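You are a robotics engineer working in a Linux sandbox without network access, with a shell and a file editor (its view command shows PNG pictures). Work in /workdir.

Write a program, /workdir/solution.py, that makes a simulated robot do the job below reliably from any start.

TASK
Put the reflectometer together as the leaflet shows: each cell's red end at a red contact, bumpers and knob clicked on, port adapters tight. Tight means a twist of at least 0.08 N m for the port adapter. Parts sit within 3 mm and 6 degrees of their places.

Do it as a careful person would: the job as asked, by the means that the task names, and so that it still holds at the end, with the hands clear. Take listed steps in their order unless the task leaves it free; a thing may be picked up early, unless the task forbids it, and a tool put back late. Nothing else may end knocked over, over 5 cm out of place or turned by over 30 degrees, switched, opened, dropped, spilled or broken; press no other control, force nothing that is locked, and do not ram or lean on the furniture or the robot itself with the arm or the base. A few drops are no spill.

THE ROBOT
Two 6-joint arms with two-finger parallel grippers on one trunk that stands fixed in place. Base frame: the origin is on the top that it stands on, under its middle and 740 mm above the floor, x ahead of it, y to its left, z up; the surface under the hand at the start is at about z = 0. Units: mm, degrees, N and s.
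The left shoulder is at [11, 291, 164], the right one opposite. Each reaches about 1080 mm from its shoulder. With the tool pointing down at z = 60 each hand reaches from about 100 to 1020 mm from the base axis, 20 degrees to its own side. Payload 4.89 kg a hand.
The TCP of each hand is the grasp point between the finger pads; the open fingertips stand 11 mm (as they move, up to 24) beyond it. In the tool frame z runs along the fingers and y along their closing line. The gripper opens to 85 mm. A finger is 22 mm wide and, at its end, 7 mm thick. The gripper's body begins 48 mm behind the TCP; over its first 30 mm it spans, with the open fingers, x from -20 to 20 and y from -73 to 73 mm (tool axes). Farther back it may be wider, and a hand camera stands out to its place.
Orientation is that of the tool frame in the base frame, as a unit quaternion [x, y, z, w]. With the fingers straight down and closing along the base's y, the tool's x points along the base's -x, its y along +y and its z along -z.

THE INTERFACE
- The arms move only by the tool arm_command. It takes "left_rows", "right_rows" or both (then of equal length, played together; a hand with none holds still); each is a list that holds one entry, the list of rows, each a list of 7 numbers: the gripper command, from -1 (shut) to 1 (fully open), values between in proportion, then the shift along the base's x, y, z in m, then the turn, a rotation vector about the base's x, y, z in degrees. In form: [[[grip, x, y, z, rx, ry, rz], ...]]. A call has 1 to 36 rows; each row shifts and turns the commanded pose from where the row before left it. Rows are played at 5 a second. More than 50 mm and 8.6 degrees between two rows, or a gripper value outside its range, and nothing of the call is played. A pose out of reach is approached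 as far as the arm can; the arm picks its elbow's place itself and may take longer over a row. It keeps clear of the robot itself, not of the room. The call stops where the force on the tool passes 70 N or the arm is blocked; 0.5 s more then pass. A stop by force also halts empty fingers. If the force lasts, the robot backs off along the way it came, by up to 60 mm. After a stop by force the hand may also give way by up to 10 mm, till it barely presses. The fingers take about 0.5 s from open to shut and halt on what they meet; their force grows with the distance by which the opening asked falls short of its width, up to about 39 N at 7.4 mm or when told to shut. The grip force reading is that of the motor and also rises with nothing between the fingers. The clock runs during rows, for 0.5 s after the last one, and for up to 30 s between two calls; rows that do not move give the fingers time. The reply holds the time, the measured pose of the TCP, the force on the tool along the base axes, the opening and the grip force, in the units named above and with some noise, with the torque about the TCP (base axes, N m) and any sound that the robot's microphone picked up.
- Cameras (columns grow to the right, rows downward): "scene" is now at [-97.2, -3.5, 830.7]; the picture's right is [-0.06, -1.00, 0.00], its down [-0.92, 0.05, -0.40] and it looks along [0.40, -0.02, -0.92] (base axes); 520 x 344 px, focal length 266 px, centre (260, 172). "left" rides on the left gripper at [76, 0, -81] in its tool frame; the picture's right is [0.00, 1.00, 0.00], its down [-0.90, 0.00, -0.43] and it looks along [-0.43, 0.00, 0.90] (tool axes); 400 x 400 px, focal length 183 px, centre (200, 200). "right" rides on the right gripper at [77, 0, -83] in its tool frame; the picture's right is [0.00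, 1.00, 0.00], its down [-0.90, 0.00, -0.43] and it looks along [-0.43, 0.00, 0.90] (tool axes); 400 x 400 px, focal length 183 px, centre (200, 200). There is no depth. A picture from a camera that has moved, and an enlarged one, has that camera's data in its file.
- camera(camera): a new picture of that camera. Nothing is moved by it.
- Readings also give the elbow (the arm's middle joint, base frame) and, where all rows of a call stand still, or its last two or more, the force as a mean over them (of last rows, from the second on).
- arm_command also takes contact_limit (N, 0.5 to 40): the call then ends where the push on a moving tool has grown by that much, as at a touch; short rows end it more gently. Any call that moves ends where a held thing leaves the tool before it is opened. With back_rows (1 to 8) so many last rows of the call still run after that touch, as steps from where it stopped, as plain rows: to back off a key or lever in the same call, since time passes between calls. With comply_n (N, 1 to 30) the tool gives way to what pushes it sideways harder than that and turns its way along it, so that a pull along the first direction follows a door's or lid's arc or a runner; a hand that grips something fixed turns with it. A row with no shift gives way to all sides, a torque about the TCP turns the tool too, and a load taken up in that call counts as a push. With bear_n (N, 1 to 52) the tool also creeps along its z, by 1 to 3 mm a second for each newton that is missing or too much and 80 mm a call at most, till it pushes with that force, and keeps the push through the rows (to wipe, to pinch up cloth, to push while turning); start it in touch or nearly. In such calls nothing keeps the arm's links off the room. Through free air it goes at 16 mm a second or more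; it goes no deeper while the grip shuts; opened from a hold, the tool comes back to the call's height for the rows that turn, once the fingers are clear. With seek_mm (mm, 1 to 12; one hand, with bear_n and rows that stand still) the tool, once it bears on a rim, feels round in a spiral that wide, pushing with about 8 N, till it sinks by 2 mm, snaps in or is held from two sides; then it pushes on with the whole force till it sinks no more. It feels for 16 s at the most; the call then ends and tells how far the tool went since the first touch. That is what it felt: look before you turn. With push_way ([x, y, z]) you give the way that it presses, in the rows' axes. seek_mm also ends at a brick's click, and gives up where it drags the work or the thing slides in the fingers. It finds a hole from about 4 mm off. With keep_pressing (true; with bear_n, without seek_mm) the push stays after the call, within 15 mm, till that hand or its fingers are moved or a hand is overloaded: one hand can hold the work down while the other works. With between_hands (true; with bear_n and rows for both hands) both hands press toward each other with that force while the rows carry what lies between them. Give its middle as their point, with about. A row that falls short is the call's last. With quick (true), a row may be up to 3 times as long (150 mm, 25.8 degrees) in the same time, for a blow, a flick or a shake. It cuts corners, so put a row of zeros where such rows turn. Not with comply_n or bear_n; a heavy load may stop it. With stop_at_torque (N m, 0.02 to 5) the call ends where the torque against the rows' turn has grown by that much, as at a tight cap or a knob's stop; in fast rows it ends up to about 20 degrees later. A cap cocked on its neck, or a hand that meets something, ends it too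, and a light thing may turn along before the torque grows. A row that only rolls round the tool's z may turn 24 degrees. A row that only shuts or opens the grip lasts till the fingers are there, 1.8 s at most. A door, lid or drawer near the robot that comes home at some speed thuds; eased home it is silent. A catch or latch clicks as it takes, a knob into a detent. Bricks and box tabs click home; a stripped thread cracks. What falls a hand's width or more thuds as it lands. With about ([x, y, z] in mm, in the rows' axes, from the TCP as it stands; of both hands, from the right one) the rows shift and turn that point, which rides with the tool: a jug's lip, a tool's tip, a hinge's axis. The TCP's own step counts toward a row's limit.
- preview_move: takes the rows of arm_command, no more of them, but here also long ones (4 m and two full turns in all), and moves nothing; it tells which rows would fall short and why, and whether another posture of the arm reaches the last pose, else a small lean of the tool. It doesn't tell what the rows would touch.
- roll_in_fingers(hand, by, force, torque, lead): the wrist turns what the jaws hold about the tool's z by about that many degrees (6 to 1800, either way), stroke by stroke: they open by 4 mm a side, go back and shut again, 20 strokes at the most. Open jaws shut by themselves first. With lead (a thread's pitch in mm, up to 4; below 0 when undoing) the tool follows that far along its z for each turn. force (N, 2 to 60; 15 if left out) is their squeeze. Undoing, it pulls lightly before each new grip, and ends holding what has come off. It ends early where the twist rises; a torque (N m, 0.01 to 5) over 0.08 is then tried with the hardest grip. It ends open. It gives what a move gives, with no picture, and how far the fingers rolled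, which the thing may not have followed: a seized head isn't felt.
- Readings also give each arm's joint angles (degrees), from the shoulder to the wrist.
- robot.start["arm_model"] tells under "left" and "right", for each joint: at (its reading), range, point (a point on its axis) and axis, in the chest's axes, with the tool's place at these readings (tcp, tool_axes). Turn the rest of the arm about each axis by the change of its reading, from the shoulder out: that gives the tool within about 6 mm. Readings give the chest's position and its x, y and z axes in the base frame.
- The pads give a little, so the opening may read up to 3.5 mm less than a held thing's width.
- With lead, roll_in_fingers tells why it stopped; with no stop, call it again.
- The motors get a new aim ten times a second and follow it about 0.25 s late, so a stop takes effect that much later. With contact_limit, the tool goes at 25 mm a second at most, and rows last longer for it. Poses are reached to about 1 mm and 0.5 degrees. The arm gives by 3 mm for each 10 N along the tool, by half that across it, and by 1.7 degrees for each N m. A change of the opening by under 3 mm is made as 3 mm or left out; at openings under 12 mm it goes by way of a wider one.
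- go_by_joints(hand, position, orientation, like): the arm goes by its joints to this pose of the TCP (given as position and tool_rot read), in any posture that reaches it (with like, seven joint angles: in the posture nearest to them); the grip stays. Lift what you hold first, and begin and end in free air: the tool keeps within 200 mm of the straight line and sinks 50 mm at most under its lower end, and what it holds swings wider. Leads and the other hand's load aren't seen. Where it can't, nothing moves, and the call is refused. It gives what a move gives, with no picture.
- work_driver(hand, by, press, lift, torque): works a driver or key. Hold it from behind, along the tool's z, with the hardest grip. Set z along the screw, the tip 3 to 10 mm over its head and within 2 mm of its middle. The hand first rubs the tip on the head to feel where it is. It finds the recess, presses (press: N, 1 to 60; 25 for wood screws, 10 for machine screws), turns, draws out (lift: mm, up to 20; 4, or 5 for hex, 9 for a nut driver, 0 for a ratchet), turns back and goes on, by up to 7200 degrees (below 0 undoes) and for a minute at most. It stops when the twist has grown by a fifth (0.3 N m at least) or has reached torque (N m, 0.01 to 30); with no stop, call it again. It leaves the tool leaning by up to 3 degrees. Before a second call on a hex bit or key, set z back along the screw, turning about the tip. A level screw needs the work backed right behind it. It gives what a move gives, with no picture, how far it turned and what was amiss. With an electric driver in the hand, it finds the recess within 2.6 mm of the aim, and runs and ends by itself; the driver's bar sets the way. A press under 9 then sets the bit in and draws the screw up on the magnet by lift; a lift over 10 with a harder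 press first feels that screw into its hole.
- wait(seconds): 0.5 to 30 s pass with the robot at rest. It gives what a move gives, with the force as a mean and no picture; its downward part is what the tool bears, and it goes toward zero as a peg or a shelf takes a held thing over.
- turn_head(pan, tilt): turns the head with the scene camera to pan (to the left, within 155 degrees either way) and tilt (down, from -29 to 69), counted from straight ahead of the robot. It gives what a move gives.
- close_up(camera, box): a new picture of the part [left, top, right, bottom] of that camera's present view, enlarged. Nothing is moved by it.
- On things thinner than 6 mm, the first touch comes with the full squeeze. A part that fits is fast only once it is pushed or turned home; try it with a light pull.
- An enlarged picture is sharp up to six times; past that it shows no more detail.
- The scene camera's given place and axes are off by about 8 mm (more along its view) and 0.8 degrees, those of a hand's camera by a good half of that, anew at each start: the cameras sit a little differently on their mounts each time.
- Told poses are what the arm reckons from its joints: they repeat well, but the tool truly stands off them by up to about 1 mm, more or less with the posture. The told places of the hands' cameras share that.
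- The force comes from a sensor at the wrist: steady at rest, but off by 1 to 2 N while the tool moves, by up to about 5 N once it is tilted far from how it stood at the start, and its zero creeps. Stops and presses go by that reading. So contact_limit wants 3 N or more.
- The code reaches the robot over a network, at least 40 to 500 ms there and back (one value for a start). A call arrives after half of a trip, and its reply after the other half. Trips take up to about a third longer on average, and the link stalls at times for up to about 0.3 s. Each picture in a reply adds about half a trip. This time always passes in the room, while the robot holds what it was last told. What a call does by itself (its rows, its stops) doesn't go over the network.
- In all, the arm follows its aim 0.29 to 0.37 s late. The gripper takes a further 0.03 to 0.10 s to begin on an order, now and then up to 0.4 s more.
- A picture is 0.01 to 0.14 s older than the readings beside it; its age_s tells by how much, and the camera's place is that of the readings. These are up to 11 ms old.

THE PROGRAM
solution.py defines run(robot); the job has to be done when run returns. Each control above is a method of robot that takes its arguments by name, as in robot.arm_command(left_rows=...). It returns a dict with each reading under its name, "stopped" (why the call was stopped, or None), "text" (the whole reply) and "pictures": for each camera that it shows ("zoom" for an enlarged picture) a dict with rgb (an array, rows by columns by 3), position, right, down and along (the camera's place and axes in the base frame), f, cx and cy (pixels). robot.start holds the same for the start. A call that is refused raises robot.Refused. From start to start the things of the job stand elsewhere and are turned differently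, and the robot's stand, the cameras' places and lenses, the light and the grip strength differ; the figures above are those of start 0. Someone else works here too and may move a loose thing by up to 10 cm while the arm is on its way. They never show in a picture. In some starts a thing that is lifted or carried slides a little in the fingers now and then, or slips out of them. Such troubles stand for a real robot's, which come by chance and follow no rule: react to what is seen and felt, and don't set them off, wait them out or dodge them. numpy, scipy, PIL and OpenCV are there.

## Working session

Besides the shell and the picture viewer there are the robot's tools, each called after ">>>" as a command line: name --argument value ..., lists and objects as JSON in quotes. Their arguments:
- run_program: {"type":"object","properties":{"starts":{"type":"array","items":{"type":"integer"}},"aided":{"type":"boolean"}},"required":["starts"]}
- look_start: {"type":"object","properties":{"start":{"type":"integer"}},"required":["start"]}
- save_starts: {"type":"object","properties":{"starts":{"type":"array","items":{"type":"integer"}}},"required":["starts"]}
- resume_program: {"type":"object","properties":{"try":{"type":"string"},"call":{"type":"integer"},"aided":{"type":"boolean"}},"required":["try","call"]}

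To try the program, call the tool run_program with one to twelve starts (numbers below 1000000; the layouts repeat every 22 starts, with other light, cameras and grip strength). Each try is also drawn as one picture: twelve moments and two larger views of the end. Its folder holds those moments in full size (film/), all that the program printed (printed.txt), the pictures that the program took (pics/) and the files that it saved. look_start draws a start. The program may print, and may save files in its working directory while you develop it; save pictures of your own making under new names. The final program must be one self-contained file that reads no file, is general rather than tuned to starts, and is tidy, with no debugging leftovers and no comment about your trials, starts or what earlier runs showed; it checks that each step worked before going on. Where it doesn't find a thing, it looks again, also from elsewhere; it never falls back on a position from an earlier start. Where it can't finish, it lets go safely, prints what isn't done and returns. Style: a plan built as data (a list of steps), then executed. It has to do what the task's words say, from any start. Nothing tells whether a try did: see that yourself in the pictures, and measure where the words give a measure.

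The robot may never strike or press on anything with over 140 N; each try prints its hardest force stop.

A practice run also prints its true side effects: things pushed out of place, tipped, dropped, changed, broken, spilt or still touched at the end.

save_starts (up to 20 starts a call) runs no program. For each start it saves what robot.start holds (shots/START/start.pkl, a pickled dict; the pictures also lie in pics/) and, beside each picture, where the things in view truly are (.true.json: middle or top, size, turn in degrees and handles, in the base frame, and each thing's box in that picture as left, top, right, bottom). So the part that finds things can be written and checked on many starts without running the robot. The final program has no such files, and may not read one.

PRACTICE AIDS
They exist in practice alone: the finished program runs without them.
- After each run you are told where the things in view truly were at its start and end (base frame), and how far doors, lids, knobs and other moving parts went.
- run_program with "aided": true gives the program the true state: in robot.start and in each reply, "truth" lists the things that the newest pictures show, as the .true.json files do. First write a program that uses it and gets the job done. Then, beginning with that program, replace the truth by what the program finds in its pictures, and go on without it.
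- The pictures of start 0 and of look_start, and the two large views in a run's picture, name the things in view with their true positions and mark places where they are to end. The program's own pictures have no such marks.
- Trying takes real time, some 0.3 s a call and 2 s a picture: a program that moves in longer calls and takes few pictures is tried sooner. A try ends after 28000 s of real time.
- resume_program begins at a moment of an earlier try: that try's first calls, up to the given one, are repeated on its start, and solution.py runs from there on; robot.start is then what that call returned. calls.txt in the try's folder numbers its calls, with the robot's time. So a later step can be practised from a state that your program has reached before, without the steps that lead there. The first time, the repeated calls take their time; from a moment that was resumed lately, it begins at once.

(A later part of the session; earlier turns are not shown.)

>>> run_program --starts '[24,1,26,5]'

```text
start 24: the program ran to its end; ended at 1029 s after 417 calls; force stops 0; side effects: none; picture: runs/017_start24/film.png
truly, at the start (base frame, mm): back shell middle [263.0, 20.0, 22.0], turned -80.0 degrees; banded cell middle [284.0, -128.0, 9.0], turned -93.0 degrees; banded cell middle [175.0, -140.0, 9.0], turned 136.0 degrees; banded cell middle [299.0, -331.0, 9.0], turned 151.0 degrees; laser module middle [474.0, -372.0, 9.0], turned 102.0 degrees; detector module middle [328.0, -439.0, 9.0], turned 158.0 degrees; keypad board middle [503.0, 325.0, 29.0], turned -145.0 degrees; display module middle [370.0, -183.0, 6.0], turned 93.0 degrees; green key cap middle [394.0, -301.0, 10.0], turned 94.0 degrees; yellow key cap middle [453.0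, -145.0, 10.0], turned 46.0 degrees; red key cap middle [463.0, -305.0, 10.0], turned -137.0 degrees; front shell middle [221.0, 282.0, 14.0], turned 1.0 degrees; jog knob middle [449.0, -255.0, 7.0], turned 106.0 degrees; port adapter middle [454.0, -193.0, 10.0], turned -93.0 degrees; port adapter middle [357.0, -352.0, 10.0], turned -116.0 degrees; corner bumper middle [395.0, 140.0, 8.0], turned -92.0 degrees
truly, at the end (base frame, mm): back shell middle [263.0, 21.0, 22.0], turned -80.0 degrees; banded cell middle [251.0, 86.0, 12.0], turned -80.0 degrees; banded cell middle [192.0, -43.0, 23.0], turned -101.0 degrees; banded cell middle [257.0, 54.0, 12.0], turned 101.0 degrees; laser module middle [474.0, -372.0, 9.0], turned 102.0 degrees; detector module middle [328.0, -439.0, 9.0], turned 158.0 degrees; keypad board middle [503.0, 325.0, 29.0], turned -145.0 degrees; display module middle [370.0, -183.0, 6.0], turned 93.0 degrees; front shell middle [221.0, 282.0, 14.0], turned 1.0 degrees; jog knob middle [449.0, -255.0, 7.0], turned 106.0 degrees; corner bumper middle [395.0, 140.0, 8.0], turned -92.0 degrees; corner bumper middle [396.0, 51.0, 8.0], turned -102.0 degrees; corner bumper middle [473.0, 6.0, 8.0], turned -91.0 degrees; corner bumper middle [406.0, -54.0, 8.0], turned -17.0 degrees
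Trying again: the cell slipped out of the fingers.
Trying again: the cell is not where it was seen.
Trying again: the cell is not where it was seen.
Trying again: no cell was found.
Trying again: the cell is not where it was seen.
Trying again: the cell is not where it was seen.
Trying again: no cell was found.
Trying again: the cell is not where it was seen.
Trying again: the cell is not where it was seen.
Trying again: no cell was found.
Trying again: the cell is not where it was seen.
Trying again: the cell is not where it was seen.
Trying again: no cell was found.
Trying again: the cell is not where it was seen.
Trying again: the cell is not where it was seen.
Not fitted: cell, laser module, detector module, keypad board, red key cap, blue key cap, yellow key cap, green key cap, display module, front shell, corner bumper, corner bumper, corner bumper, corner bumper, port adapter, port adapter, jog knob

start 1: the program ran to its end; ended at 888 s after 374 calls; force stops 0; side effects: none; picture: runs/017_start1/film.png
truly, at the start (base frame, mm): back shell middle [169.0, 114.0, 22.0], turned -3.0 degrees; banded cell middle [263.0, -12.0, 9.0], turned 108.0 degrees; banded cell middle [279.0, -128.0, 15.0], turned -87.0 degrees; banded cell middle [188.0, -188.0, 9.0], turned 78.0 degrees; laser module middle [116.0, -17.0, 9.0], turned 28.0 degrees; detector module middle [148.0, -268.0, 9.0], turned -7.0 degrees; keypad board middle [446.0, 401.0, 29.0], turned -84.0 degrees; display module middle [395.0, -25.0, 6.0], turned 124.0 degrees; green key cap middle [442.0, -185.0, 10.0], turned -171.0 degrees; yellow key cap middle [411.0, -274.0, 10.0], turned -47.0 degrees; blue key cap middle [474.0, -79.0, 10.0], turned 164.0 degrees;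 red key cap middle [578.0, -232.0, 10.0], turned 119.0 degrees; front shell middle [224.0, 436.0, 14.0], turned -67.0 degrees; jog knob middle [518.0, -344.0, 7.0], turned 68.0 degrees; port adapter middle [476.0, -3.0, 10.0], turned -172.0 degrees; port adapter middle [349.0, -223.0, 10.0], turned -117.0 degrees
truly, at the end (base frame, mm): back shell middle [168.0, 114.0, 22.0], turned -3.0 degrees; banded cell middle [103.0, 117.0, 12.0], turned -3.0 degrees; banded cell middle [134.0, 116.0, 12.0], turned 177.0 degrees; banded cell middle [167.0, 114.0, 12.0], turned -3.0 degrees; laser module middle [116.0, -17.0, 9.0], turned 28.0 degrees; detector module middle [148.0, -268.0, 9.0], turned -7.0 degrees; keypad board middle [446.0, 401.0, 29.0], turned -84.0 degrees; display module middle [395.0, -25.0, 6.0], turned 124.0 degrees; front shell middle [224.0, 436.0, 14.0], turned -67.0 degrees; corner bumper middle [437.0, 286.0, 8.0], turned 6.0 degrees; corner bumper middle [462.0, 174.0, 8.0], turned -99.0 degrees; corner bumper middle [327.0, 154.0, 8.0], turned -78.0 degrees
Trying again: the laser module is not where it was seen.
Trying again: the laser module is not where it was seen.
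Trying again: no laser module was found.
Trying again: the laser module is not where it was seen.
Trying again: the laser module is not where it was seen.
Trying again: no laser module was found.
Trying again: the laser module is not where it was seen.
Trying again: the laser module is not where it was seen.
Trying again: no laser module was found.
Trying again: the laser module is not where it was seen.
Trying again: the laser module is not where it was seen.
Trying again: no laser module was found.
Trying again: the laser module is not where it was seen.
Trying again: the laser module is not where it was seen.
Not fitted: laser module, detector module, keypad board, red key cap, blue key cap, yellow key cap, green key cap, display module, front shell, corner bumper, corner bumper, corner bumper, corner bumper, port adapter, port adapter, jog knob

start 26: the program ran to its end; ended at 616 s after 275 calls; force stops 12, the hardest at 93 N; side effects: none; picture: runs/017_start26/film.png
truly, at the start (base frame, mm): back shell middle [214.0, 96.0, 22.0], turned 178.0 degrees; banded cell middle [200.0, -37.0, 15.0], turned -56.0 degrees; banded cell middle [222.0, -69.0, 15.0], turned -56.0 degrees; banded cell middle [141.0, -179.0, 9.0], turned 29.0 degrees; laser module middle [159.0, -263.0, 9.0], turned -79.0 degrees; detector module middle [373.0, -211.0, 9.0], turned -59.0 degrees; keypad board middle [502.0, 394.0, 29.0], turned 90.0 degrees; display module middle [344.0, -50.0, 6.0], turned -93.0 degrees; green key cap middle [551.0, -268.0, 10.0], turned 32.0 degrees; yellow key cap middle [317.0, -284.0, 10.0], turned 178.0 degrees; blue key cap middle [380.0, 161.0, 10.0], turned -65.0 degrees; red key cap middle [537.0, -201.0,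 10.0], turned 146.0 degrees; front shell middle [265.0, 360.0, 14.0], turned 4.0 degrees; jog knob middle [366.0, -129.0, 7.0], turned 114.0 degrees; port adapter middle [280.0, -177.0, 10.0], turned -120.0 degrees; port adapter middle [480.0, -283.0, 10.0], turned -144.0 degrees
truly, at the end (base frame, mm): back shell middle [200.0, 117.0, 22.0], turned -167.0 degrees; detector module middle [130.0, 100.0, 12.0], turned 13.0 degrees; keypad board middle [200.0, 116.0, 37.0], turned -167.0 degrees; display module middle [327.0, -58.0, 6.0], turned -84.0 degrees; blue key cap middle [356.0, 238.0, 10.0], turned -80.0 degrees; red key cap middle [130.0, 134.0, 35.0], turned -7.0 degrees; front shell middle [265.0, 360.0, 14.0], turned 4.0 degrees; jog knob middle [361.0, -131.0, 7.0], turned 109.0 degrees; port adapter middle [280.0, -177.0, 10.0], turned -120.0 degrees; port adapter middle [462.0, -500.0, 10.0], turned -106.0 degrees; corner bumper middle [362.0, 257.0, 8.0], turned 176.0 degrees; corner bumper middle [408.0, 276.0, 8.0], turned 56.0 degrees; corner bumper middle [338.0, 229.0, 8.0], turned -124.0 degrees; corner bumper middle [386.0, 261.0, 8.0], turned -81.0 degrees
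Trying again: the detector module is not where it was seen.
Trying again: the red key cap is not where it was seen.
Trying again: the left arm did not get where it was sent.
Trying again: the fingers met something on their way down to the blue key cap.
Trying again: the right arm did not get where it was sent.
Trying again: the right arm did not get where it was sent.
Trying again: the right arm did not get where it was sent.
Trying again: the right arm did not get where it was sent.
Trying again: the right arm did not get where it was sent.
Trying again: the right arm did not get where it was sent.
Trying again: the right arm did not get where it was sent.
Trying again: the right arm did not get where it was sent.
Trying again: the right arm did not get where it was sent.
Trying again: the right arm did not get where it was sent.
Trying again: the right arm did not get where it was sent.
Trying again: the right arm did not get where it was sent.
Not fitted: blue key cap, yellow key cap, green key cap, display module, front shell, corner bumper, corner bumper, corner bumper, corner bumper, port adapter, port adapter, jog knob

start 5: the program ran to its end; ended at 1097 s after 620 calls; force stops 0; side effects: none; picture: runs/017_start5/film.png
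truly, at the start (base frame, mm): back shell middle [310.0, 22.0, 22.0], turned -91.0 degrees; banded cell middle [246.0, -160.0, 15.0], turned -94.0 degrees; banded cell middle [361.0, -144.0, 9.0], turned -175.0 degrees; banded cell middle [240.0, -236.0, 15.0], turned -94.0 degrees; laser module middle [379.0, -345.0, 9.0], turned 63.0 degrees; detector module middle [292.0, -367.0, 9.0], turned -162.0 degrees; keypad board middle [490.0, 354.0, 25.0], turned -157.0 degrees; display module middle [159.0, 5.0, 6.0], turned 16.0 degrees; green key cap middle [477.0, -110.0, 10.0], turned -101.0 degrees; blue key cap middle [407.0, 95.0, 10.0], turned -80.0 degrees; front shell middle [248.0, 340.0, 14.0], turned -127.0 degrees; port adapter middle [440.0, -225.0, 10.0], turned -83.0 degrees; port adapter middle [458.0, -275.0, 10.0], turned -61.0 degrees; corner bumper middle [414.0, 177.0, 8.0], turned 92.0 degrees; corner bumper middle [451.0, 71.0, 8.0], turned -101.0 degrees; corner bumper middle [472.0, 28.0, 8.0], turned -6.0 degrees
truly, at the end (base frame, mm): back shell middle [310.0, 23.0, 22.0], turned -91.0 degrees; keypad board middle [310.0, 22.0, 37.0], turned -91.0 degrees; display module middle [306.0, 54.0, 31.0], turned 89.0 degrees; blue key cap middle [276.0, -13.0, 35.0], turned -175.0 degrees; front shell middle [248.0, 340.0, 14.0], turned -127.0 degrees; jog knob middle [254.0, -430.0, 7.0], turned 68.0 degrees; corner bumper middle [414.0, 177.0, 8.0], turned 92.0 degrees; corner bumper middle [451.0, 71.0, 8.0], turned -101.0 degrees; corner bumper middle [472.0, 28.0, 8.0], turned -6.0 degrees; corner bumper middle [469.0, -181.0, 8.0], turned -17.0 degrees
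Not fitted: display module, front shell, corner bumper, corner bumper, corner bumper, corner bumper, port adapter, port adapter, jog knob
```

```bash
cd /workdir && W=200 ./lg 017_start24 "step 2" 62
```

```text
=== step 2 cell call 49 cpu 32.27
pick cell <175.42 -140.54 0.00 y-134.02 t0.00> right grip(0,0,y0,w18.4) 0 True 3.48 [41.24 270.93 28.41 4.75 0.00 0.00] room 110.00
    #51 t136/177 r 24  [223.1 -91.6 84.1] F [-0.3 0.4 -0.1] Tz 0.00 o 27.30 0.10  
sighted cell <175.64 -140.25 -0.67 y-134.25 t0.28> 0.91 off [0.22 0.29 -0.67]
pick cell <175.64 -140.25 -0.67 y-134.25 t0.28> right grip(0,0,y0,w18.4) 0 True 2.45 [41.28 272.70 27.74 4.48 -0.00 -0.00] room 111.32
    #54 t139/181 r 6  [175.6 -140.2 83.8] F [0.2 0.5 0.4] Tz -0.01 o 27.30 0.00  
again cell <175.58 -140.42 0.03 y-134.20 t1.13> 0.96 off [-0.06 -0.17 0.70]
    #56 t141/183 r 6 lim5 [175.9 -140.1 56.7] F [-0.4 0.1 0.1] Tz -0.02 o 27.30 0.10  
    #57 t144/185 r 10 lim4 [176.1 -139.9 28.5] F [-0.3 -0.2 0.8] Tz 0.01 o 27.30 0.00  
    #58 t145/186 r 1  [176.1 -139.9 28.3] F [-0.7 0.0 0.7] Tz 0.00 o 18.30 25.60  
    #60 t149/190 r 16  [246.8 12.8 86.6] F [-0.5 0.1 -0.4] Tz -0.01 o 0.00 20.30 row 13  the held thing left the tool 
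SETBACK the cell slipped out of the fingers
pick cell <298.88 -331.49 0.00 y-119.34 t0.00> right grip(0,0,y0,w18.4) 0 True 4.27 [-11.43 216.62 28.41 -107.91 0.00 0.00] room 97.37
    #62 t155/194 r 23  [264.3 -391.4 84.0] F [0.3 0.8 -0.3] Tz -0.01 o 26.90 0.10  
sighted cell <299.78 -331.44 -0.28 y-119.49 t0.12> 0.90 off [0.90 0.04 -0.28]
pick cell <299.78 -331.44 -0.28 y-119.49 t0.12> right grip(0,0,y0,w18.4) 0 True 3.13 [-11.51 217.14 28.13 -107.98 0.00 0.00] room 98.04
    #65 t158/197 r 6  [299.6 -331.4 84.4] F [-0.2 -0.5 0.4] Tz 0.00 o 26.90 0.00  
again cell <299.69 -331.42 -0.37 y-119.54 t0.05> 0.94 off [-0.09 0.02 -0.09]
    #67 t160/199 r 6 lim5 [299.9 -331.5 56.6] F [-0.1 0.4 0.4] Tz 0.01 o 26.90 0.00  
    #68 t162/201 r 10 lim4 [299.8 -331.5 29.2] F [0.2 -0.1 0.1] Tz 0.00 o 26.90 0.00  
    #69 t164/202 r 1  [299.7 -331.5 29.0] F [0.1 0.2 -0.2] Tz -0.01 o 18.30 25.50  
    #71 t172/212 r 36  [327.8 -70.5 87.5] F [-0.2 0.5 -1.0] Tz -0.01 o 18.30 25.80  
    #72 t176/216 r 14  [257.0 53.7 87.6] F [-0.5 0.0 -0.6] Tz -0.01 o 18.30 26.10  
work <263.07 20.14 -0.11 y-79.70 t0.07> 0.83 1197
in hand cell 0.93 82 [-0.18 0.07 -0.18] [-0.00 0.56 0.18]
    #75 t178/221 r 6 lim5 [261.4 49.5 59.4] F [-0.2 0.6 0.1] Tz 0.01 o 18.30 26.10  
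    #76 t180/223 r 7 lim5 [257.4 53.2 51.3] F [-0.1 0.3 0.0] Tz 0.02 o 18.30 26.30  
trim [-0.13 0.52 -0.00] [-0.06 0.09 -0.07]
    #77 t183/226 r 7 lim5 [257.3 54.2 50.9] F [-0.1 0.5 0.1] Tz -0.01 o 18.30 26.20  
trim [-0.03 -0.48 0.00] [-0.06 0.09 -0.07]
    #78 t185/229 r 7 lim5 [257.1 53.2 51.6] F [-0.6 0.7 -0.3] Tz 0.01 o 18.30 26.20  
trim [0.17 0.52 -0.00] [-0.06 0.09 -0.07]
    #79 t190/235 r 20 lim4 [257.8 53.9 31.9] F [-0.1 0.7 0.8] Tz 0.02 o 18.30 25.50 row 20  TOUCH 
proud 0.19 [0.53 0.18]
in hand cell 0.80 80 [-0.06 0.19 -0.27] [-0.00 -0.19 -0.04]
misfit [0.52 0.47 0.11]
    #81 t191/237 r 1  [257.7 53.9 31.9] F [0.0 0.4 0.2] Tz 0.00 o 23.00 0.10  
    #82 t193/239 r 6  [257.2 53.5 84.0] F [-0.5 0.8 -0.5] Tz -0.01 o 23.00 0.00  
work <263.19 20.85 -0.17 y-79.72 t0.07> 0.81 1215
inspect cell <-0.89 -0.19 -0.01 y0.20 t0.12> 0.88 103 likeness 1.00
=== step 3 cell call 84 cpu 36.50
    #85 t202/247 r 36  [264.2 -799.3 218.7] F [0.8 1.0 0.2] Tz 0.02 o 23.00 0.00  
    #86 t207/251 r 24  [-298.5 -693.5 300.7] F [0.1 0.7 -0.8] Tz -0.01 o 23.00 0.10  
survey <494.33 -10.29 0.00 y0.32 t0.00> <263.25 20.43 0.75 y-79.74 t0.00>
missing [('board rest' 1)]
pick cell <192.56 -43.72 0.00 y178.32 t0.00> right grip(0,0,y0,w18.4) 0 True 7.13 [50.96 375.67 28.41 -52.64 0.00 0.00] room 77.15
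    #96 t236/292 r 36  [387.2 -144.8 106.6] F [0.1 0.1 0.0] Tz 0.01 o 27.30 0.10  
    #97 t239/294 r 7  [260.8 -45.7 83.3] F [0.2 0.5 0.3] Tz -0.01 o 27.30 0.00  
sighted cell <191.91 -42.98 3.95 y179.78 t0.66> 0.33 off [-0.65 0.74 3.95]
SETBACK the cell is not where it was seen
    #100 t242/297 r 8  [222.0 -44.6 209.6] F [-0.1 0.9 -0.4] Tz 0.00 o 84.60 0.10  
pick cell <191.81 -44.16 0.00 y176.27 t0.00> right grip(0,0,y0,w18.4) 0 True 2.70 [51.00 374.97 28.41 -54.73 0.00 0.00] room 76.97
    #103 t245/302 r 8  [259.8 -49.1 83.7] F [-0.2 0.7 0.3] Tz 0.00 o 27.70 0.00  
sighted cell <192.56 -42.98 0.79 y179.97 t0.31> 0.38 off [0.74 1.18 0.79]
SETBACK the cell is not where it was seen
    #106 t248/305 r 8  [221.7 -44.2 209.9] F [0.3 0.6 0.0] Tz -0.01 o 85.00 0.10  
    #108 t258/312 r 36  [-132.3 -821.0 288.3] F [0.1 -0.3 0.2] Tz 0.00 o 85.00 0.00  
    #109 t261/314 r 8  [-298.7 -692.8 299.7] F [-0.3 -0.3 0.1] Tz -0.02 o 85.00 0.00  
survey <494.33 -10.29 0.00 y0.32 t0.00> <263.22 20.43 0.80 y-79.73 t0.00>
missing [('cell' 1) ('board rest' 1)]
    #119 t286/350 r 26  [254.8 -506.1 209.4] F [-0.1 0.2 -0.1] Tz 0.02 o 85.00 0.20  
    #122 t293/355 r 27  [270.4 -239.9 209.1] F [0.0 0.3 0.0] Tz -0.01 o 85.00 0.00  
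```

```bash
cd /workdir && W=260 ./lg 017_start26 "step 7" 75 | grep -v "^trim"
```

```text
=== step 7 red key cap call 186 cpu 60.71
pick red key cap <543.14 -195.59 0.00 y161.57 t0.00> right grip(0,0,y0,w14) 0 True 4.03 [10.34 515.68 29.99 1.22 0.00 0.00] room 123.47
    #187 t402/464 l 36  [-131.2 819.4 273.8] F [-0.1 -0.1 -0.1] Tz 0.02 o 34.00 0.10  
    #188 t404/466 l 8  [-298.6 693.0 300.9] F [0.0 -0.1 -0.2] Tz 0.02 o 34.00 0.10  
    #190 t412/471 r 36  [600.2 -357.6 113.4] F [-0.3 -0.3 -0.1] Tz 0.00 o 22.80 0.10  
    #191 t414/474 r 7  [566.6 -192.2 93.0] F [2.5 -7.0 3.7] Tz -0.06 o 22.80 0.10  
    #192 t416/476 r 2  [566.1 -191.4 92.7] F [3.2 -9.6 8.4] Tz -0.05 o 22.40 0.00  
sighted red key cap <535.29 -184.48 0.00 y161.57 t0.00> 0.00 off [-7.85 11.11 0.00]
SETBACK the red key cap is not where it was seen
    #195 t419/481 r 8  [511.7 -194.3 208.3] F [0.5 -0.4 -0.1] Tz -0.03 o 84.80 0.00  
    #196 t420/482 r 2  [513.8 -196.4 209.8] F [0.0 -0.5 -0.1] Tz -0.02 o 84.80 0.10  
    #198 t428/487 r 36  [-272.6 -727.0 298.1] F [-0.3 -0.2 -0.4] Tz -0.02 o 84.80 0.00  
    #199 t430/489 r 4  [-298.3 -693.3 300.5] F [0.0 0.1 -0.2] Tz -0.01 o 84.80 0.20  
survey <508.12 73.62 0.00 y2.04 t0.00> <200.35 117.37 0.93 y-165.76 t0.00>
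missing [('board rest' 1) ('display module' 1) ('green key cap' 1) ('corner bumper' 3)]
pick red key cap <509.82 -490.86 0.00 y135.00 t0.00> right grip(0,0,y0,w14) 0 True 3.34 [-26.06 435.30 29.99 -3.94 0.00 0.00] room 117.95
    #210 t464/544 r 34  [569.8 -526.6 91.2] F [-0.3 -0.6 -0.2] Tz -0.01 o 22.80 0.10  
sighted red key cap <499.46 -496.79 0.00 y135.00 t0.00> 0.75 off [-10.35 -5.94 0.00]
pick red key cap <499.46 -496.79 0.00 y135.00 t0.00> right grip(0,0,y0,w14) 0 True 0.93 [-27.39 425.62 29.99 27.39 0.00 0.00] room 133.13
    #213 t468/549 r 9  [499.2 -496.8 91.6] F [0.1 -0.1 -0.2] Tz -0.02 o 22.80 0.10  
again red key cap <499.64 -495.66 0.92 y135.00 t0.00> 0.90 off [0.18 1.13 0.92]
    #215 t470/551 r 7 lim5 [499.9 -496.1 58.6] F [-0.3 0.0 0.3] Tz 0.00 o 22.80 0.00  
    #216 t473/553 r 10 lim4 [500.0 -496.2 30.6] F [-0.1 0.0 0.2] Tz 0.01 o 22.80 0.00  
    #217 t474/554 r 1  [500.0 -496.2 30.6] F [-0.3 0.2 0.3] Tz 0.00 o 14.00 33.70  
    #219 t482/562 r 32  [129.5 133.2 95.8] F [0.3 -0.1 0.0] Tz -0.01 o 14.00 34.10  
work <201.01 119.05 -0.28 y-165.74 t0.07> 0.74 1192
in hand red key cap 0.54 83 [-0.21 -0.63 -0.26] [0.00 0.00 0.00]
slid? 0.61 84 [0.51 -0.62 -1.18] [0.03 -1.87 -0.00]
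    #222 t485/568 r 5 lim5 [134.7 130.5 72.8] F [-0.1 0.2 0.5] Tz -0.03 o 14.00 34.10  
    #223 t487/570 r 7 lim5 [130.4 134.4 64.7] F [-0.3 -0.1 -0.2] Tz 0.01 o 14.00 33.60  
    #224 t489/572 r 11 lim4 [130.7 134.6 56.4] F [0.0 -0.2 0.5] Tz -0.03 o 14.00 33.70 row 10  TOUCH 
proud 0.35 [0.35 0.23]
misfit [0.53 0.35 0.23]
    #225 t490/574 r 1  [130.6 134.6 56.3] F [-0.1 -0.2 0.2] Tz -0.01 o 18.40 0.00  
    #226 t492/575 r 5  [130.4 134.2 90.2] F [-0.1 0.0 -0.5] Tz -0.01 o 18.40 0.00  
work <201.00 118.66 -0.25 y-165.69 t0.08> 0.73 1108
inspect red key cap <-0.27 -0.62 0.01 y-0.00 t0.05> 0.73 107 likeness 1.00
=== step 8 blue key cap call 228 cpu 91.66
pick blue key cap <354.71 241.06 0.00 y23.20 t0.00> left grip(0,0,y0,w14) 0 True 12.37 [-8.39 317.77 29.99 31.59 0.00 0.00] room 121.32
    #229 t502/586 r 36  [267.8 -861.1 226.3] F [-0.3 0.0 -0.1] Tz -0.02 o 18.40 0.20  
    #230 t507/589 r 21  [-298.4 -692.9 298.2] F [0.0 -0.2 -0.2] Tz -0.01 o 18.40 0.00  
    #232 t515/594 l 36  [418.3 268.2 89.3] F [0.1 1.4 -0.6] Tz 0.00 o 23.20 0.10  
sighted blue key cap <356.26 237.03 0.00 y23.20 t0.00> 0.62 off [1.55 -4.03 0.00]
pick blue key cap <356.26 237.03 0.00 y23.20 t0.00> left grip(0,0,y0,w14) 0 True 10.42 [-9.06 321.48 29.99 17.26 0.00 0.00] room 115.84
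    #235 t518/600 l 7  [408.6 258.4 95.9] F [-1.0 0.2 -0.4] Tz 0.02 o 23.20 0.10 row 4  the arm was blocked (hand on something outside) {'the left wrist leant on something up to 73 N': '' 'hardest press of base trunk or arm so far': '70 N' 'stops so far': 1}
SETBACK the left arm did not get where it was sent
pick blue key cap <356.26 237.03 0.00 y23.20 t0.00> left grip(0,0,y0,w14) 0 True 11.46 [-9.06 321.48 29.99 -162.74 0.00 0.00] room 115.84
    #237 t526/612 l 30  [288.6 227.0 91.0] F [0.0 0.5 -0.1] Tz 0.05 o 23.20 0.00  {'the left wrist leant on something up to 4 N': '' 'hardest press of base trunk or arm so far': '70 N' 'stops so far': 1}
sighted blue key cap <356.43 236.77 0.00 y23.20 t0.00> 0.60 off [0.17 -0.26 0.00]
pick blue key cap <356.43 236.77 0.00 y23.20 t0.00> left grip(0,0,y0,w14) 0 True 10.04 [-9.10 321.79 29.99 -162.70 0.00 0.00] room 115.85
    #240 t529/619 l 6  [356.9 236.9 90.9] F [-1.1 0.3 -0.6] Tz 0.03 o 23.20 0.00  {'hardest press of base trunk or arm so far': '70 N' 'stops so far': 1}
again blue key cap <356.43 236.59 0.67 y23.20 t0.00> 0.85 off [-0.00 -0.17 0.67]
    #242 t531/623 l 7 lim5 [356.5 236.6 58.7] F [-0.4 0.1 0.1] Tz 0.02 o 23.20 0.00  {'hardest press of base trunk or arm so far': '70 N' 'stops so far': 1}
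    #243 t534/626 l 10 lim4 [356.6 236.9 39.4] F [-0.8 0.5 0.8] Tz 0.03 o 23.20 0.20 row 9  TOUCH {'hardest press of base trunk or arm so far': '70 N' 'stops so far': 1}
SETBACK the fingers met something on their way down to the blue key cap
pick blue key cap <356.40 236.59 0.00 y23.20 t0.00> right grip(0,0,y0,w14) 0 True 20.17 [54.98 707.86 29.99 -46.78 0.00 0.00] room 105.74
    #244 t542/634 l 36  [86.9 835.7 232.4] F [-0.5 -0.1 -0.1] Tz 0.02 o 23.20 0.10  {'hardest press of base trunk or arm so far': '70 N' 'stops so far': 1}
    #245 t546/637 l 17  [-298.5 693.3 300.8] F [-0.4 0.1 -0.4] Tz 0.02 o 23.20 0.00  {'hardest press of base trunk or arm so far': '70 N' 'stops so far': 1}
    #247 t557/649 r 36  [470.7 -852.8 338.8] F [-0.2 -0.3 0.0] Tz 0.00 o 23.20 0.10  {'hardest press of base trunk or arm so far': '70 N' 'stops so far': 1}
    #248 t565/655 r 36  [425.0 245.4 333.7] F [0.3 -0.1 0.2] Tz -0.01 o 23.20 0.00  {'hardest press of base trunk or arm so far': '70 N' 'stops so far': 1}
    #249 t566/656 r 10  [425.3 245.7 289.5] F [-0.4 -0.7 1.6] Tz 0.00 o 23.60 0.60 row 4  the force on the tool passed its limit at 70 N (the readings are from after the stop) {'hardest press of base trunk or arm so far': '70 N' 'stops so far': '2 the hardest 
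SETBACK the right arm did not get where it was sent
pick blue key cap <356.40 236.59 0.00 y23.20 t0.00> right grip(0,0,y0,w14) 0 True 15.69 [54.98 707.86 29.99 -46.78 0.00 0.00] room 105.74
    #251 t569/661 r 10  [427.2 245.1 257.4] F [-0.8 -1.0 -0.3] Tz -0.04 o 35.20 13.60 row 5  the force on the tool passed its limit at 70 N (the readings are from after the stop) {'hardest press of base trunk or arm so far': '70 N' 'stops so far': '3 the harde
SETBACK the right arm did not get where it was sent
pick blue key cap <356.40 236.59 0.00 y23.20 t0.00> right grip(0,0,y0,w14) 0 True 15.68 [54.98 707.86 29.99 -46.78 0.00 0.00] room 105.74
    #253 t572/665 r 9  [427.4 244.7 252.5] F [-1.6 -0.7 2.7] Tz -0.07 o 35.20 9.70 row 5  the force on the tool passed its limit at 79 N (the readings are from after the stop) {'hardest press of base trunk or arm so far': '70 N' 'stops so far': '4 the hardest 
SETBACK the right arm did not get where it was sent
pick blue key cap <356.40 236.59 0.00 y23.20 t0.00> right grip(0,0,y0,w14) 0 True 15.64 [54.98 707.86 29.99 -46.78 0.00 0.00] room 105.74
    #255 t575/669 r 9  [425.5 244.8 250.8] F [-0.7 -4.2 6.3] Tz -0.08 o 35.20 8.70 row 5  the force on the tool passed its limit at 79 N (the readings are from after the stop) {'hardest press of base trunk or arm so far': '70 N' 'stops so far': '5 the hardest 
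SETBACK the right arm did not get where it was sent
pick blue key cap <356.40 236.59 0.00 y23.20 t0.00> right grip(0,0,y0,w14) 0 True 15.64 [54.98 707.86 29.99 -46.78 0.00 0.00] room 105.74
    #257 t578/672 r 9  [425.0 246.1 250.4] F [-0.6 -3.6 4.3] Tz -0.07 o 35.20 8.90 row 5  the force on the tool passed its limit at 78 N (the readings are from after the stop) {'hardest press of base trunk or arm so far': '70 N' 'stops so far': '6 the hardest 
SETBACK the right arm did not get where it was sent
```

```bash
cd /workdir && ls runs/017_start26/film; python3 -c "
from PIL import Image
i=Image.open('runs/017_start26/film.png');print(i.size)"; W=200 ./lg 017_start26 "step 5" 62 | grep -v "^trim"; grep -n "survey\|missing" runs/017_start26/log.txt
```

```text
00_0s.png
01_37s.png
02_58s.png
03_112s.png
04_146s.png
05_186s.png
06_224s.png
07_284s.png
08_355s.png
09_431s.png
10_515s.png
11_616s.png
(1280, 1000)
=== step 5 detector module call 124 cpu 50.52
pick detector module <378.75 -207.42 0.00 y31.46 t0.00> right grip(0,0,y90,w38) 0 True 5.76 [13.22 359.02 29.50 -71.77 0.00 0.00] room 124.59
    #125 t284/340 l 36  [-128.1 814.6 271.5] F [-0.4 0.0 0.1] Tz 0.01 o 65.20 0.00  
    #126 t286/342 l 8  [-298.9 693.4 299.3] F [-0.2 0.4 -0.3] Tz 0.02 o 65.20 0.00  
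    #128 t294/349 r 36  [414.6 -267.4 83.5] F [-0.2 -1.8 0.6] Tz -0.07 o 46.80 0.10  
sighted detector module <380.24 -210.66 0.00 y11.63 t0.00> 0.32 off [1.49 -3.23 0.00]
SETBACK the detector module is not where it was seen
    #131 t297/353 r 8  [393.5 -233.0 209.6] F [-0.1 -0.3 -0.3] Tz -0.02 o 84.80 0.10  
pick detector module <363.15 -214.33 0.00 y11.80 t0.00> right grip(0,0,y90,w38) 0 True 2.08 [12.69 341.04 29.50 -90.90 0.00 0.00] room 115.82
    #134 t300/357 r 9  [376.4 -282.1 83.0] F [-0.3 0.1 -0.3] Tz -0.02 o 46.80 0.10  
sighted detector module <361.90 -213.62 0.00 y11.65 t0.00> 1.00 off [-1.26 0.71 0.00]
pick detector module <361.90 -213.62 0.00 y11.65 t0.00> right grip(0,0,y90,w38) 0 True 2.18 [12.86 340.35 29.50 -91.21 0.00 0.00] room 115.75
    #137 t303/360 r 7  [361.8 -213.7 83.0] F [0.2 -0.4 -0.3] Tz -0.01 o 46.80 0.10  
again detector module <363.08 -213.43 0.75 y11.64 t0.00> 1.00 off [1.18 0.20 0.75]
    #139 t305/362 r 6 lim5 [363.1 -213.8 57.3] F [-0.3 -0.3 0.1] Tz -0.01 o 46.80 0.00  
    #140 t308/364 r 10 lim4 [363.4 -213.7 29.5] F [0.2 0.0 -0.2] Tz -0.02 o 46.80 0.10  
    #141 t310/365 r 1  [363.4 -213.7 29.8] F [0.0 -0.3 -0.3] Tz -0.03 o 38.00 33.60  
    #143 t315/372 r 21  [143.5 96.6 87.3] F [0.4 -0.4 -1.0] Tz -0.02 o 38.00 33.90  
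work <214.26 97.99 0.27 y179.64 t0.02> 0.58 798
in hand detector module 0.81 58 [-0.60 0.74 -0.80] [0.09 -0.18 -0.41]
    #146 t318/377 r 9 lim5 [145.6 93.8 47.8] F [-0.3 0.2 -0.1] Tz -0.01 o 38.00 33.30  
    #147 t320/379 r 7 lim5 [141.9 97.3 40.0] F [0.1 0.1 -0.1] Tz 0.00 o 38.00 33.80  
    #148 t323/382 r 7 lim5 [142.2 97.9 40.4] F [-0.1 -0.2 -0.1] Tz -0.01 o 38.00 33.90  
    #149 t325/384 r 10 lim4 [142.0 97.9 32.9] F [-0.3 0.3 0.6] Tz -0.02 o 38.00 33.90 row 9  TOUCH 
proud 0.63 [-0.00 0.22]
in hand detector module 0.80 42 [0.06 0.70 0.09] [-0.04 -0.67 -0.06]
misfit [0.77 0.54 0.79]
    #151 t326/386 r 1  [142.2 97.9 32.9] F [-0.3 0.2 0.0] Tz -0.02 o 42.80 0.00  
    #152 t328/388 r 6  [142.3 97.9 83.6] F [-0.6 -0.1 -0.4] Tz -0.03 o 42.80 0.10  
work <214.29 97.87 0.42 y179.56 t0.08> 0.58 895
inspect detector module <0.16 -0.04 0.02 y0.27 t0.12> 0.98 56 likeness 1.00
=== step 6 keypad board call 154 cpu 54.52
pick keypad board <497.68 400.08 17.34 y90.70 t0.90> left grip(7,41,y90,w30) 0 True 6.18 [17.80 369.41 44.04 -17.10 0.02 -0.00] room 126.42
    #155 t337/395 r 36  [162.1 -880.4 237.4] F [0.1 -0.1 -0.2] Tz -0.03 o 42.80 0.10  
    #156 t341/398 r 17  [-298.7 -693.3 300.6] F [0.2 -0.3 -0.1] Tz 0.00 o 42.80 0.10  
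    #158 t349/404 l 33  [523.6 402.2 118.8] F [-0.4 0.4 -0.1] Tz 0.01 o 39.20 0.00  
sighted keypad board <502.31 393.73 15.62 y89.67 t0.10> 0.85 off [4.63 -6.36 -1.71]
pick keypad board <502.31 393.73 15.62 y89.67 t0.10> left grip(7,41,y90,w30) 0 True 6.42 [16.83 378.96 42.91 -17.16 -0.00 -0.00] room 127.86
    #161 t353/410 l 7  [461.4 401.5 84.9] F [0.3 -0.2 -0.5] Tz 0.02 o 39.20 0.10  
again keypad board <502.34 393.81 15.62 y89.66 t0.28> 0.65 off [0.02 0.08 0.00]
    #163 t355/412 l 3 lim5 [460.8 401.4 70.9] F [0.3 0.2 0.5] Tz 0.02 o 39.20 0.00  
    #164 t358/414 l 10 lim4 [461.0 401.5 43.3] F [-0.4 -0.1 0.5] Tz 0.03 o 39.20 0.00  
    #165 t359/415 l 1  [461.0 401.5 43.4] F [-0.3 -0.3 0.7] Tz 0.01 o 30.00 34.30  
    #167 t367/425 l 32  [206.5 56.5 87.1] F [-0.4 0.0 -0.5] Tz 0.02 o 30.00 34.20  
work <214.16 94.54 -0.17 y178.10 t0.04> 0.69 718
in hand keypad board 0.78 294 [0.97 -0.30 0.59] [-0.27 0.14 -0.01]
    #170 t369/430 l 3  [205.4 54.5 87.3] F [0.0 0.1 -0.7] Tz 0.01 o 30.00 33.90  
    #171 t371/431 l 4 lim5 [209.1 50.6 70.6] F [0.0 0.0 -0.7] Tz 0.04 o 30.00 33.80  
    #172 t373/434 l 7 lim5 [205.1 54.6 62.2] F [0.0 0.0 -0.7] Tz 0.02 o 30.00 34.00  
    #173 t375/436 l 7 lim5 [205.3 54.8 62.6] F [-0.1 -0.1 -1.0] Tz 0.03 o 30.00 33.70  
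    #174 t377/438 l 7 lim5 [205.8 53.7 62.3] F [-0.3 -0.3 -0.4] Tz 0.03 o 30.00 33.70  
    #175 t380/440 l 12 lim4 [206.0 53.8 56.8] F [-0.5 0.9 -0.1] Tz 0.06 o 30.00 33.80 row 8  TOUCH 
proud 4.62 [0.56 -0.52]
    #176 t382/443 l 6  [204.9 53.7 86.5] F [0.1 -0.4 -1.1] Tz 0.02 o 30.00 33.70  
work <214.22 94.79 -0.18 y178.12 t0.04> 0.69 669
in hand keypad board 0.74 294 [-0.11 -0.14 0.09] [0.00 -0.06 -0.01]
    #179 t384/446 l 4 lim5 [208.6 51.0 69.9] F [-0.4 0.0 -0.2] Tz 0.01 o 30.00 33.40  
5:survey <493.33 79.83 0.00 y-0.00 t0.00> <219.13 105.56 5.21 y178.88 t0.00>
81:missing []
350:survey <508.12 73.62 0.00 y2.04 t0.00> <200.35 117.37 0.93 y-165.76 t0.00>
386:missing [('board rest', 1), ('display module', 1), ('green key cap', 1), ('corner bumper', 3)]
```

View /workdir/runs/017_start26/film.png

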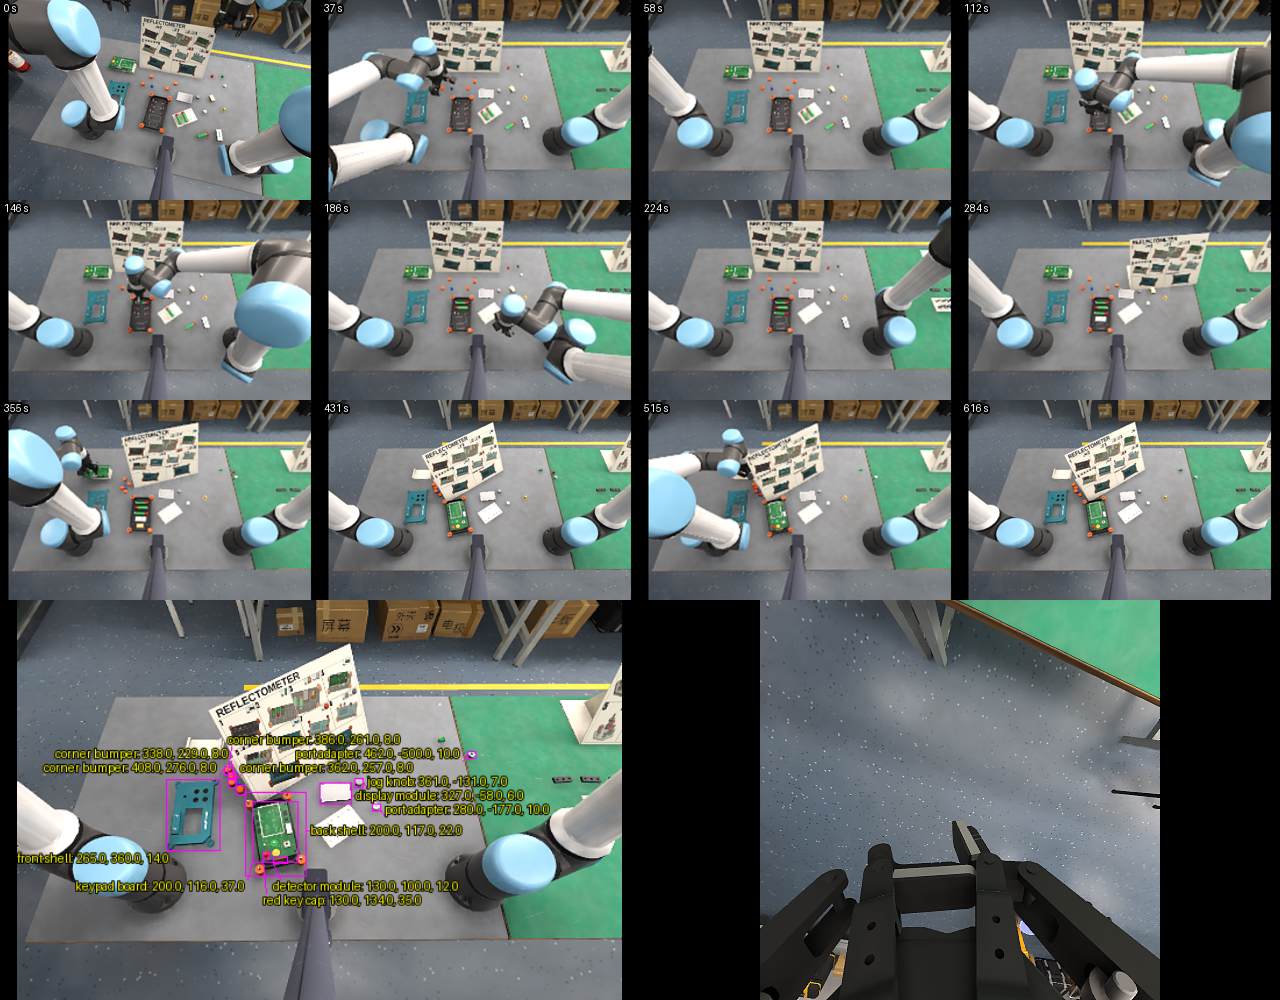

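```bash
cd /workdir && W=230 ./lg 017_start26 "step 4" 32 | grep -v "^trim"; grep -n "^10[0-9]\|^11[0-2]" runs/017_start26/calls.txt | cut -c1-200 | head -20
```

```text
=== step 4 laser module call 99 cpu 46.53
pick laser module <164.73 -263.18 0.00 y11.71 t0.00> left grip(0,0,y90,w60) 0 True 10.56 [-70.10 678.06 25.70 -8.20 0.00 0.00] room 59.74
    #100 t224/284 r 36  [145.0 -889.8 237.7] F [0.0 -0.3 0.3] Tz -0.02 o 22.80 0.10  
    #101 t228/287 r 17  [-297.7 -692.8 300.6] F [-0.1 -0.5 0.0] Tz -0.01 o 22.80 0.10  
    #103 t239/296 l 36  [495.3 735.9 275.0] F [-0.7 0.4 0.1] Tz 0.01 o 69.20 0.00  
    #104 t248/303 l 36  [153.4 -250.1 190.6] F [-0.4 0.1 0.4] Tz 0.00 o 69.20 0.00  
    #105 t250/305 l 7  [173.8 -308.5 84.5] F [-0.4 0.7 0.3] Tz 0.02 o 69.20 0.10  
sighted laser module <159.56 -263.97 0.00 y10.87 t0.00> 0.75 off [-5.17 -0.79 0.00]
pick laser module <159.56 -263.97 0.00 y10.87 t0.00> left grip(0,0,y90,w60) 0 True 5.92 [-70.53 678.08 25.70 -8.60 0.00 0.00] room 58.97
    #108 t252/308 l 6  [158.7 -264.3 84.7] F [-0.1 -0.3 0.4] Tz 0.01 o 69.20 0.00  
again laser module <159.47 -263.99 0.52 y10.87 t0.00> 0.71 off [-0.08 -0.02 0.52]
    #110 t254/310 l 7 lim5 [158.8 -264.1 54.2] F [-0.4 0.2 0.8] Tz 0.03 o 69.20 0.10  
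    #111 t257/312 l 10 lim4 [158.8 -264.2 26.3] F [-0.2 0.0 1.0] Tz 0.01 o 69.20 0.20  
    #112 t259/313 l 1  [158.7 -264.1 26.6] F [0.4 -0.1 0.6] Tz 0.02 o 60.00 34.00  
    #114 t264/319 l 20  [179.3 96.6 84.6] F [-0.3 -0.4 -0.2] Tz 0.01 o 60.00 33.70  
work <214.74 95.31 0.06 y178.39 t0.05> 0.66 1092
in hand laser module 0.87 64 [-0.21 -0.51 -0.07] [-0.02 -0.34 0.22]
    #117 t267/324 l 9 lim5 [183.5 92.7 45.4] F [-0.2 -0.5 0.2] Tz 0.01 o 60.00 33.10  
    #118 t269/326 l 7 lim5 [180.3 96.6 37.8] F [-0.3 0.4 0.1] Tz 0.02 o 60.00 33.70  
    #119 t272/329 l 10 lim4 [180.7 96.4 29.6] F [0.3 -0.1 1.2] Tz 0.01 o 60.00 33.30 row 10  TOUCH 
proud 0.01 [0.20 -0.38]
in hand laser module 0.85 48 [-0.07 -0.07 -0.11] [-0.00 -0.17 0.06]
misfit [0.57 0.12 0.28]
    #121 t273/330 l 1  [179.6 96.6 29.5] F [-0.2 -0.1 0.6] Tz 0.01 o 65.20 0.00  
    #122 t275/332 l 6  [179.9 97.0 84.3] F [-0.4 0.2 0.6] Tz -0.01 o 65.20 0.00  
work <214.92 95.16 -0.08 y178.38 t0.07> 0.66 1327
inspect laser module <-0.33 0.15 0.04 y0.04 t0.05> 0.89 59 likeness 1.00
=== step 5 detector module call 124 cpu 50.52
pick detector module <378.75 -207.42 0.00 y31.46 t0.00> right grip(0,0,y90,w38) 0 True 5.76 [13.22 359.02 29.50 -71.77 0.00 0.00] room 124.59
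    #125 t284/340 l 36  [-128.1 814.6 271.5] F [-0.4 0.0 0.1] Tz 0.01 o 65.20 0.00  
    #126 t286/342 l 8  [-298.9 693.4 299.3] F [-0.2 0.4 -0.3] Tz 0.02 o 65.20 0.00  
100:100 223.8 s arm_command
101:101 227.9 s arm_command
102:102 229.0 s preview_move
103:103 238.7 s arm_command
104:104 247.5 s arm_command
105:105 249.6 s arm_command
106:106 249.7 s close_up
107:107 250.0 s preview_move
108:108 252.1 s arm_command
109:109 252.2 s close_up
110:110 254.4 s arm_command
111:111 257.1 s arm_command
112:112 258.9 s arm_command
```

```bash
cd /workdir && grep -A1 "sighted laser" runs/017_start1/log.txt | head -8; grep "^pick laser" runs/017_start1/log.txt | head -3; grep -A1 "inspect display" runs/017_start5/log.txt | head -9; grep -A1 "sighted cell" runs/017_start24/log.txt | sed -n 10,14p; W=150 ./lg 017_start5 . 1000 | grep "^proud\|^misfit\|^inspect\|^in hand\|^slid\|^===\|^again" | head -90
```

```text
sighted laser module <123.14 -13.30 0.00 y118.58 t0.00> 0.36 off [6.22 4.79 0.00]
      shown fit/0098
--
sighted laser module <122.97 -13.62 0.00 y118.67 t0.00> 0.37 off [7.15 3.95 0.00]
      shown fit/0104
--
sighted laser module <122.73 -13.55 0.00 y118.20 t0.00> 0.33 off [5.80 4.56 0.00]
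      shown fit/0166
pick laser module <116.92 -18.08 0.00 y118.42 t0.00> right grip(0,0,y90,w60) 0 True 4.51 [62.68 383.26 25.70 145.74 0.00 0.00] room 32.70
pick laser module <115.82 -17.57 0.00 y118.71 t0.00> right grip(0,0,y90,w60) 0 True 2.86 [62.87 383.64 25.70 145.85 0.00 0.00] room 31.69
pick laser module <116.93 -18.11 0.00 y118.37 t0.00> left grip(0,0,y90,w60) 0 True 7.63 [-64.95 420.86 25.70 -86.68 0.00 0.00] room 32.74
inspect display module <0.10 -0.19 0.02 y0.05 t0.05> 0.83 94 likeness 0.39
      shown fit/0282
--
inspect display module <0.09 -0.17 -0.00 y0.02 t0.04> 0.88 94 likeness 0.40
      shown fit/0286
--
inspect display module <-0.27 -0.32 -0.01 y-0.03 t0.02> 0.90 90 likeness 0.39
      shown fit/0307
--
sighted cell <191.91 -42.98 3.95 y179.78 t0.66> 0.33 off [-0.65 0.74 3.95]
      shown fit/0098
--
sighted cell <192.56 -42.98 0.79 y179.97 t0.31> 0.38 off [0.74 1.18 0.79]
      shown fit/0104
again cell <361.19 -144.44 0.17 y-84.96 t1.48> 0.97 off [-0.10 -0.08 1.46]
in hand cell 0.95 95 [-0.25 -0.19 0.07] [0.00 1.13 -0.40]
proud 0.52 [-0.50 0.65]
in hand cell 0.89 88 [0.08 0.75 -0.22] [-0.00 -0.41 -0.13]
misfit [0.59 0.74 0.55]
inspect cell <-0.17 -0.18 -0.04 y0.20 t0.60> 0.98 100 likeness 0.99
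=== step 2 cell call 50 cpu 39.68
again cell <246.16 -160.59 5.68 y-3.97 t1.15> 0.94 off [0.27 -0.23 0.03]
in hand cell 0.88 100 [-0.93 -0.05 -0.53] [0.00 1.01 -0.26]
proud 1.04 [0.46 0.01]
in hand cell 0.91 84 [0.13 0.17 0.12] [-0.00 -0.59 -0.13]
misfit [0.51 0.94 0.63]
inspect cell <-0.52 -0.46 -0.02 y-0.10 t0.27> 0.93 100 likeness 0.98
=== step 3 cell call 72 cpu 42.72
again cell <240.54 -236.55 6.11 y-3.48 t0.52> 0.80 off [0.11 0.52 0.38]
in hand cell 0.85 97 [-0.22 -0.05 0.15] [0.00 1.00 -0.24]
proud 0.45 [-0.06 0.33]
in hand cell 0.86 84 [0.15 0.20 0.19] [-0.00 -0.49 -0.25]
misfit [0.65 0.26 0.57]
inspect cell <-0.47 -0.24 0.02 y-0.09 t0.04> 0.91 99 likeness 1.00
=== step 4 laser module call 96 cpu 46.02
again laser module <379.34 -345.03 0.38 y153.82 t0.00> 0.75 off [0.24 0.42 0.38]
in hand laser module 0.82 60 [-0.36 -0.25 -0.19] [0.02 -0.07 -0.50]
proud 0.28 [0.17 0.15]
in hand laser module 0.90 47 [-0.04 0.30 -0.04] [0.04 0.02 0.03]
misfit [0.41 0.32 0.19]
inspect laser module <0.16 -0.02 -0.00 y-0.08 t0.04> 0.91 60 likeness 1.00
=== step 5 detector module call 118 cpu 48.71
again detector module <293.12 -367.05 -0.15 y108.53 t0.00> 0.91 off [-0.05 0.22 -0.15]
in hand detector module 0.65 57 [-0.13 -0.42 0.18] [0.07 0.15 -0.41]
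proud -0.03 [0.23 0.38]
in hand detector module 0.71 41 [-0.04 -0.27 0.03] [0.01 0.56 -0.07]
misfit [0.73 -0.11 0.47]
inspect detector module <0.17 -0.21 -0.04 y0.51 t0.16> 1.00 46 likeness 1.00
=== step 6 keypad board call 141 cpu 51.33
again keypad board <487.34 352.31 11.63 y-157.45 t8.51> 0.89 off [-0.05 -0.10 -0.05]
in hand keypad board 0.92 856 [0.58 -0.70 0.26] [0.02 0.63 0.38]
proud -0.63 [0.49 -0.39]
in hand keypad board 0.91 845 [0.30 0.26 -0.22] [-0.03 -0.05 -0.02]
misfit [0.25 -0.33 0.15]
inspect keypad board <0.26 0.22 -0.11 y0.08 t0.14> 0.93 850 likeness 0.95
=== step 7 red key cap call 166 cpu 55.86
again red key cap <213.13 -102.34 0.92 y180.00 t0.00> 0.91 off [0.02 -0.08 0.92]
in hand red key cap 0.72 80 [-0.07 -0.18 -0.14] [0.00 0.00 0.00]
proud -0.22 [0.09 0.02]
misfit [0.28 -0.22 0.36]
inspect red key cap <-0.28 -0.45 0.01 y-0.00 t0.05> 0.86 102 likeness 0.99
=== step 8 blue key cap call 187 cpu 60.37
again blue key cap <406.68 94.49 0.66 y18.43 t0.00> 0.94 off [0.03 0.06 0.66]
in hand blue key cap 0.61 76 [-0.65 -0.26 -1.11] [0.00 0.00 0.00]
slid? 0.71 79 [-0.81 -0.40 -1.26] [0.12 -1.18 0.05]
proud 0.47 [-0.21 0.12]
misfit [0.26 0.47 0.11]
inspect blue key cap <0.00 -0.27 -0.00 y-0.00 t0.06> 0.90 115 likeness 1.00
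=== step 9 yellow key cap call 209 cpu 66.25
again yellow key cap <252.32 -306.63 1.69 y153.43 t0.00> 0.89 off [0.13 0.00 1.69]
in hand yellow key cap 0.74 81 [0.04 -0.43 0.08] [0.00 0.00 0.00]
proud -0.60 [0.01 0.04]
misfit [0.02 -0.60 0.11]
inspect yellow key cap <-0.26 0.16 0.02 y-0.00 t0.03> 0.89 106 likeness 1.00
=== step 10 green key cap call 231 cpu 69.96
again green key cap <476.41 -110.44 0.47 y180.00 t0.00> 0.93 off [-0.06 0.04 0.47]
in hand green key cap 0.52 81 [-0.27 -0.33 -0.36] [0.00 0.00 0.00]
slid? 0.51 81 [1.26 1.34 -4.28] [0.17 13.27 0.01]
proud 0.13 [-0.39 0.40]
misfit [0.69 0.13 0.26]
inspect green key cap <0.13 0.36 -0.00 y-0.00 t0.10> 0.72 106 likeness 1.00
=== step 11 display module call 253 cpu 75.66
again display module <158.03 4.44 0.28 y16.13 t0.00> 0.82 off [-0.03 -0.05 0.28]
in hand display module 0.68 125 [0.81 0.21 2.12] [-0.06 0.89 0.05]
proud 1.62 [0.20 -0.15]
in hand display module 0.87 126 [-0.44 0.19 0.95] [0.05 -0.47 0.00]
proud 0.12 [0.42 -0.29]
in hand display module 0.84 106 [0.02 -0.02 -0.16] [-0.01 0.05 -0.11]
misfit [0.63 0.29 0.50]
inspect display module <0.10 -0.19 0.02 y0.05 t0.05> 0.83 94 likeness 0.39
inspect display module <0.09 -0.17 -0.00 y0.02 t0.04> 0.88 94 likeness 0.40
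again display module <305.81 54.77 26.02 y88.53 t0.50> 0.92 off [0.09 0.09 -0.39]
in hand display module 0.82 125 [0.33 0.62 0.29] [0.05 0.20 -0.07]
proud -0.47 [0.29 -0.04]
in hand display module 0.85 105 [0.26 -0.39 -0.03] [0.02 -0.10 -0.04]
misfit [0.73 -0.44 0.03]
inspect display module <-0.27 -0.32 -0.01 y-0.03 t0.02> 0.90 90 likeness 0.39
inspect display module <-0.26 -0.38 0.00 y-0.03 t0.07> 0.85 92 likeness 0.41
again display module <306.60 54.34 25.78 y88.41 t0.03> 0.79 off [0.03 -0.04 0.02]
in hand display module 0.82 125 [-0.03 0.33 0.07] [0.06 0.19 0.00]
proud 0.01 [0.28 -0.16]
in hand display module 0.86 105 [0.15 -0.17 -0.01] [-0.00 0.16 -0.03]
misfit [0.60 0.02 0.17]
inspect display module <-0.10 -0.29 -0.01 y-0.13 t0.02> 0.85 92 likeness 0.40
```

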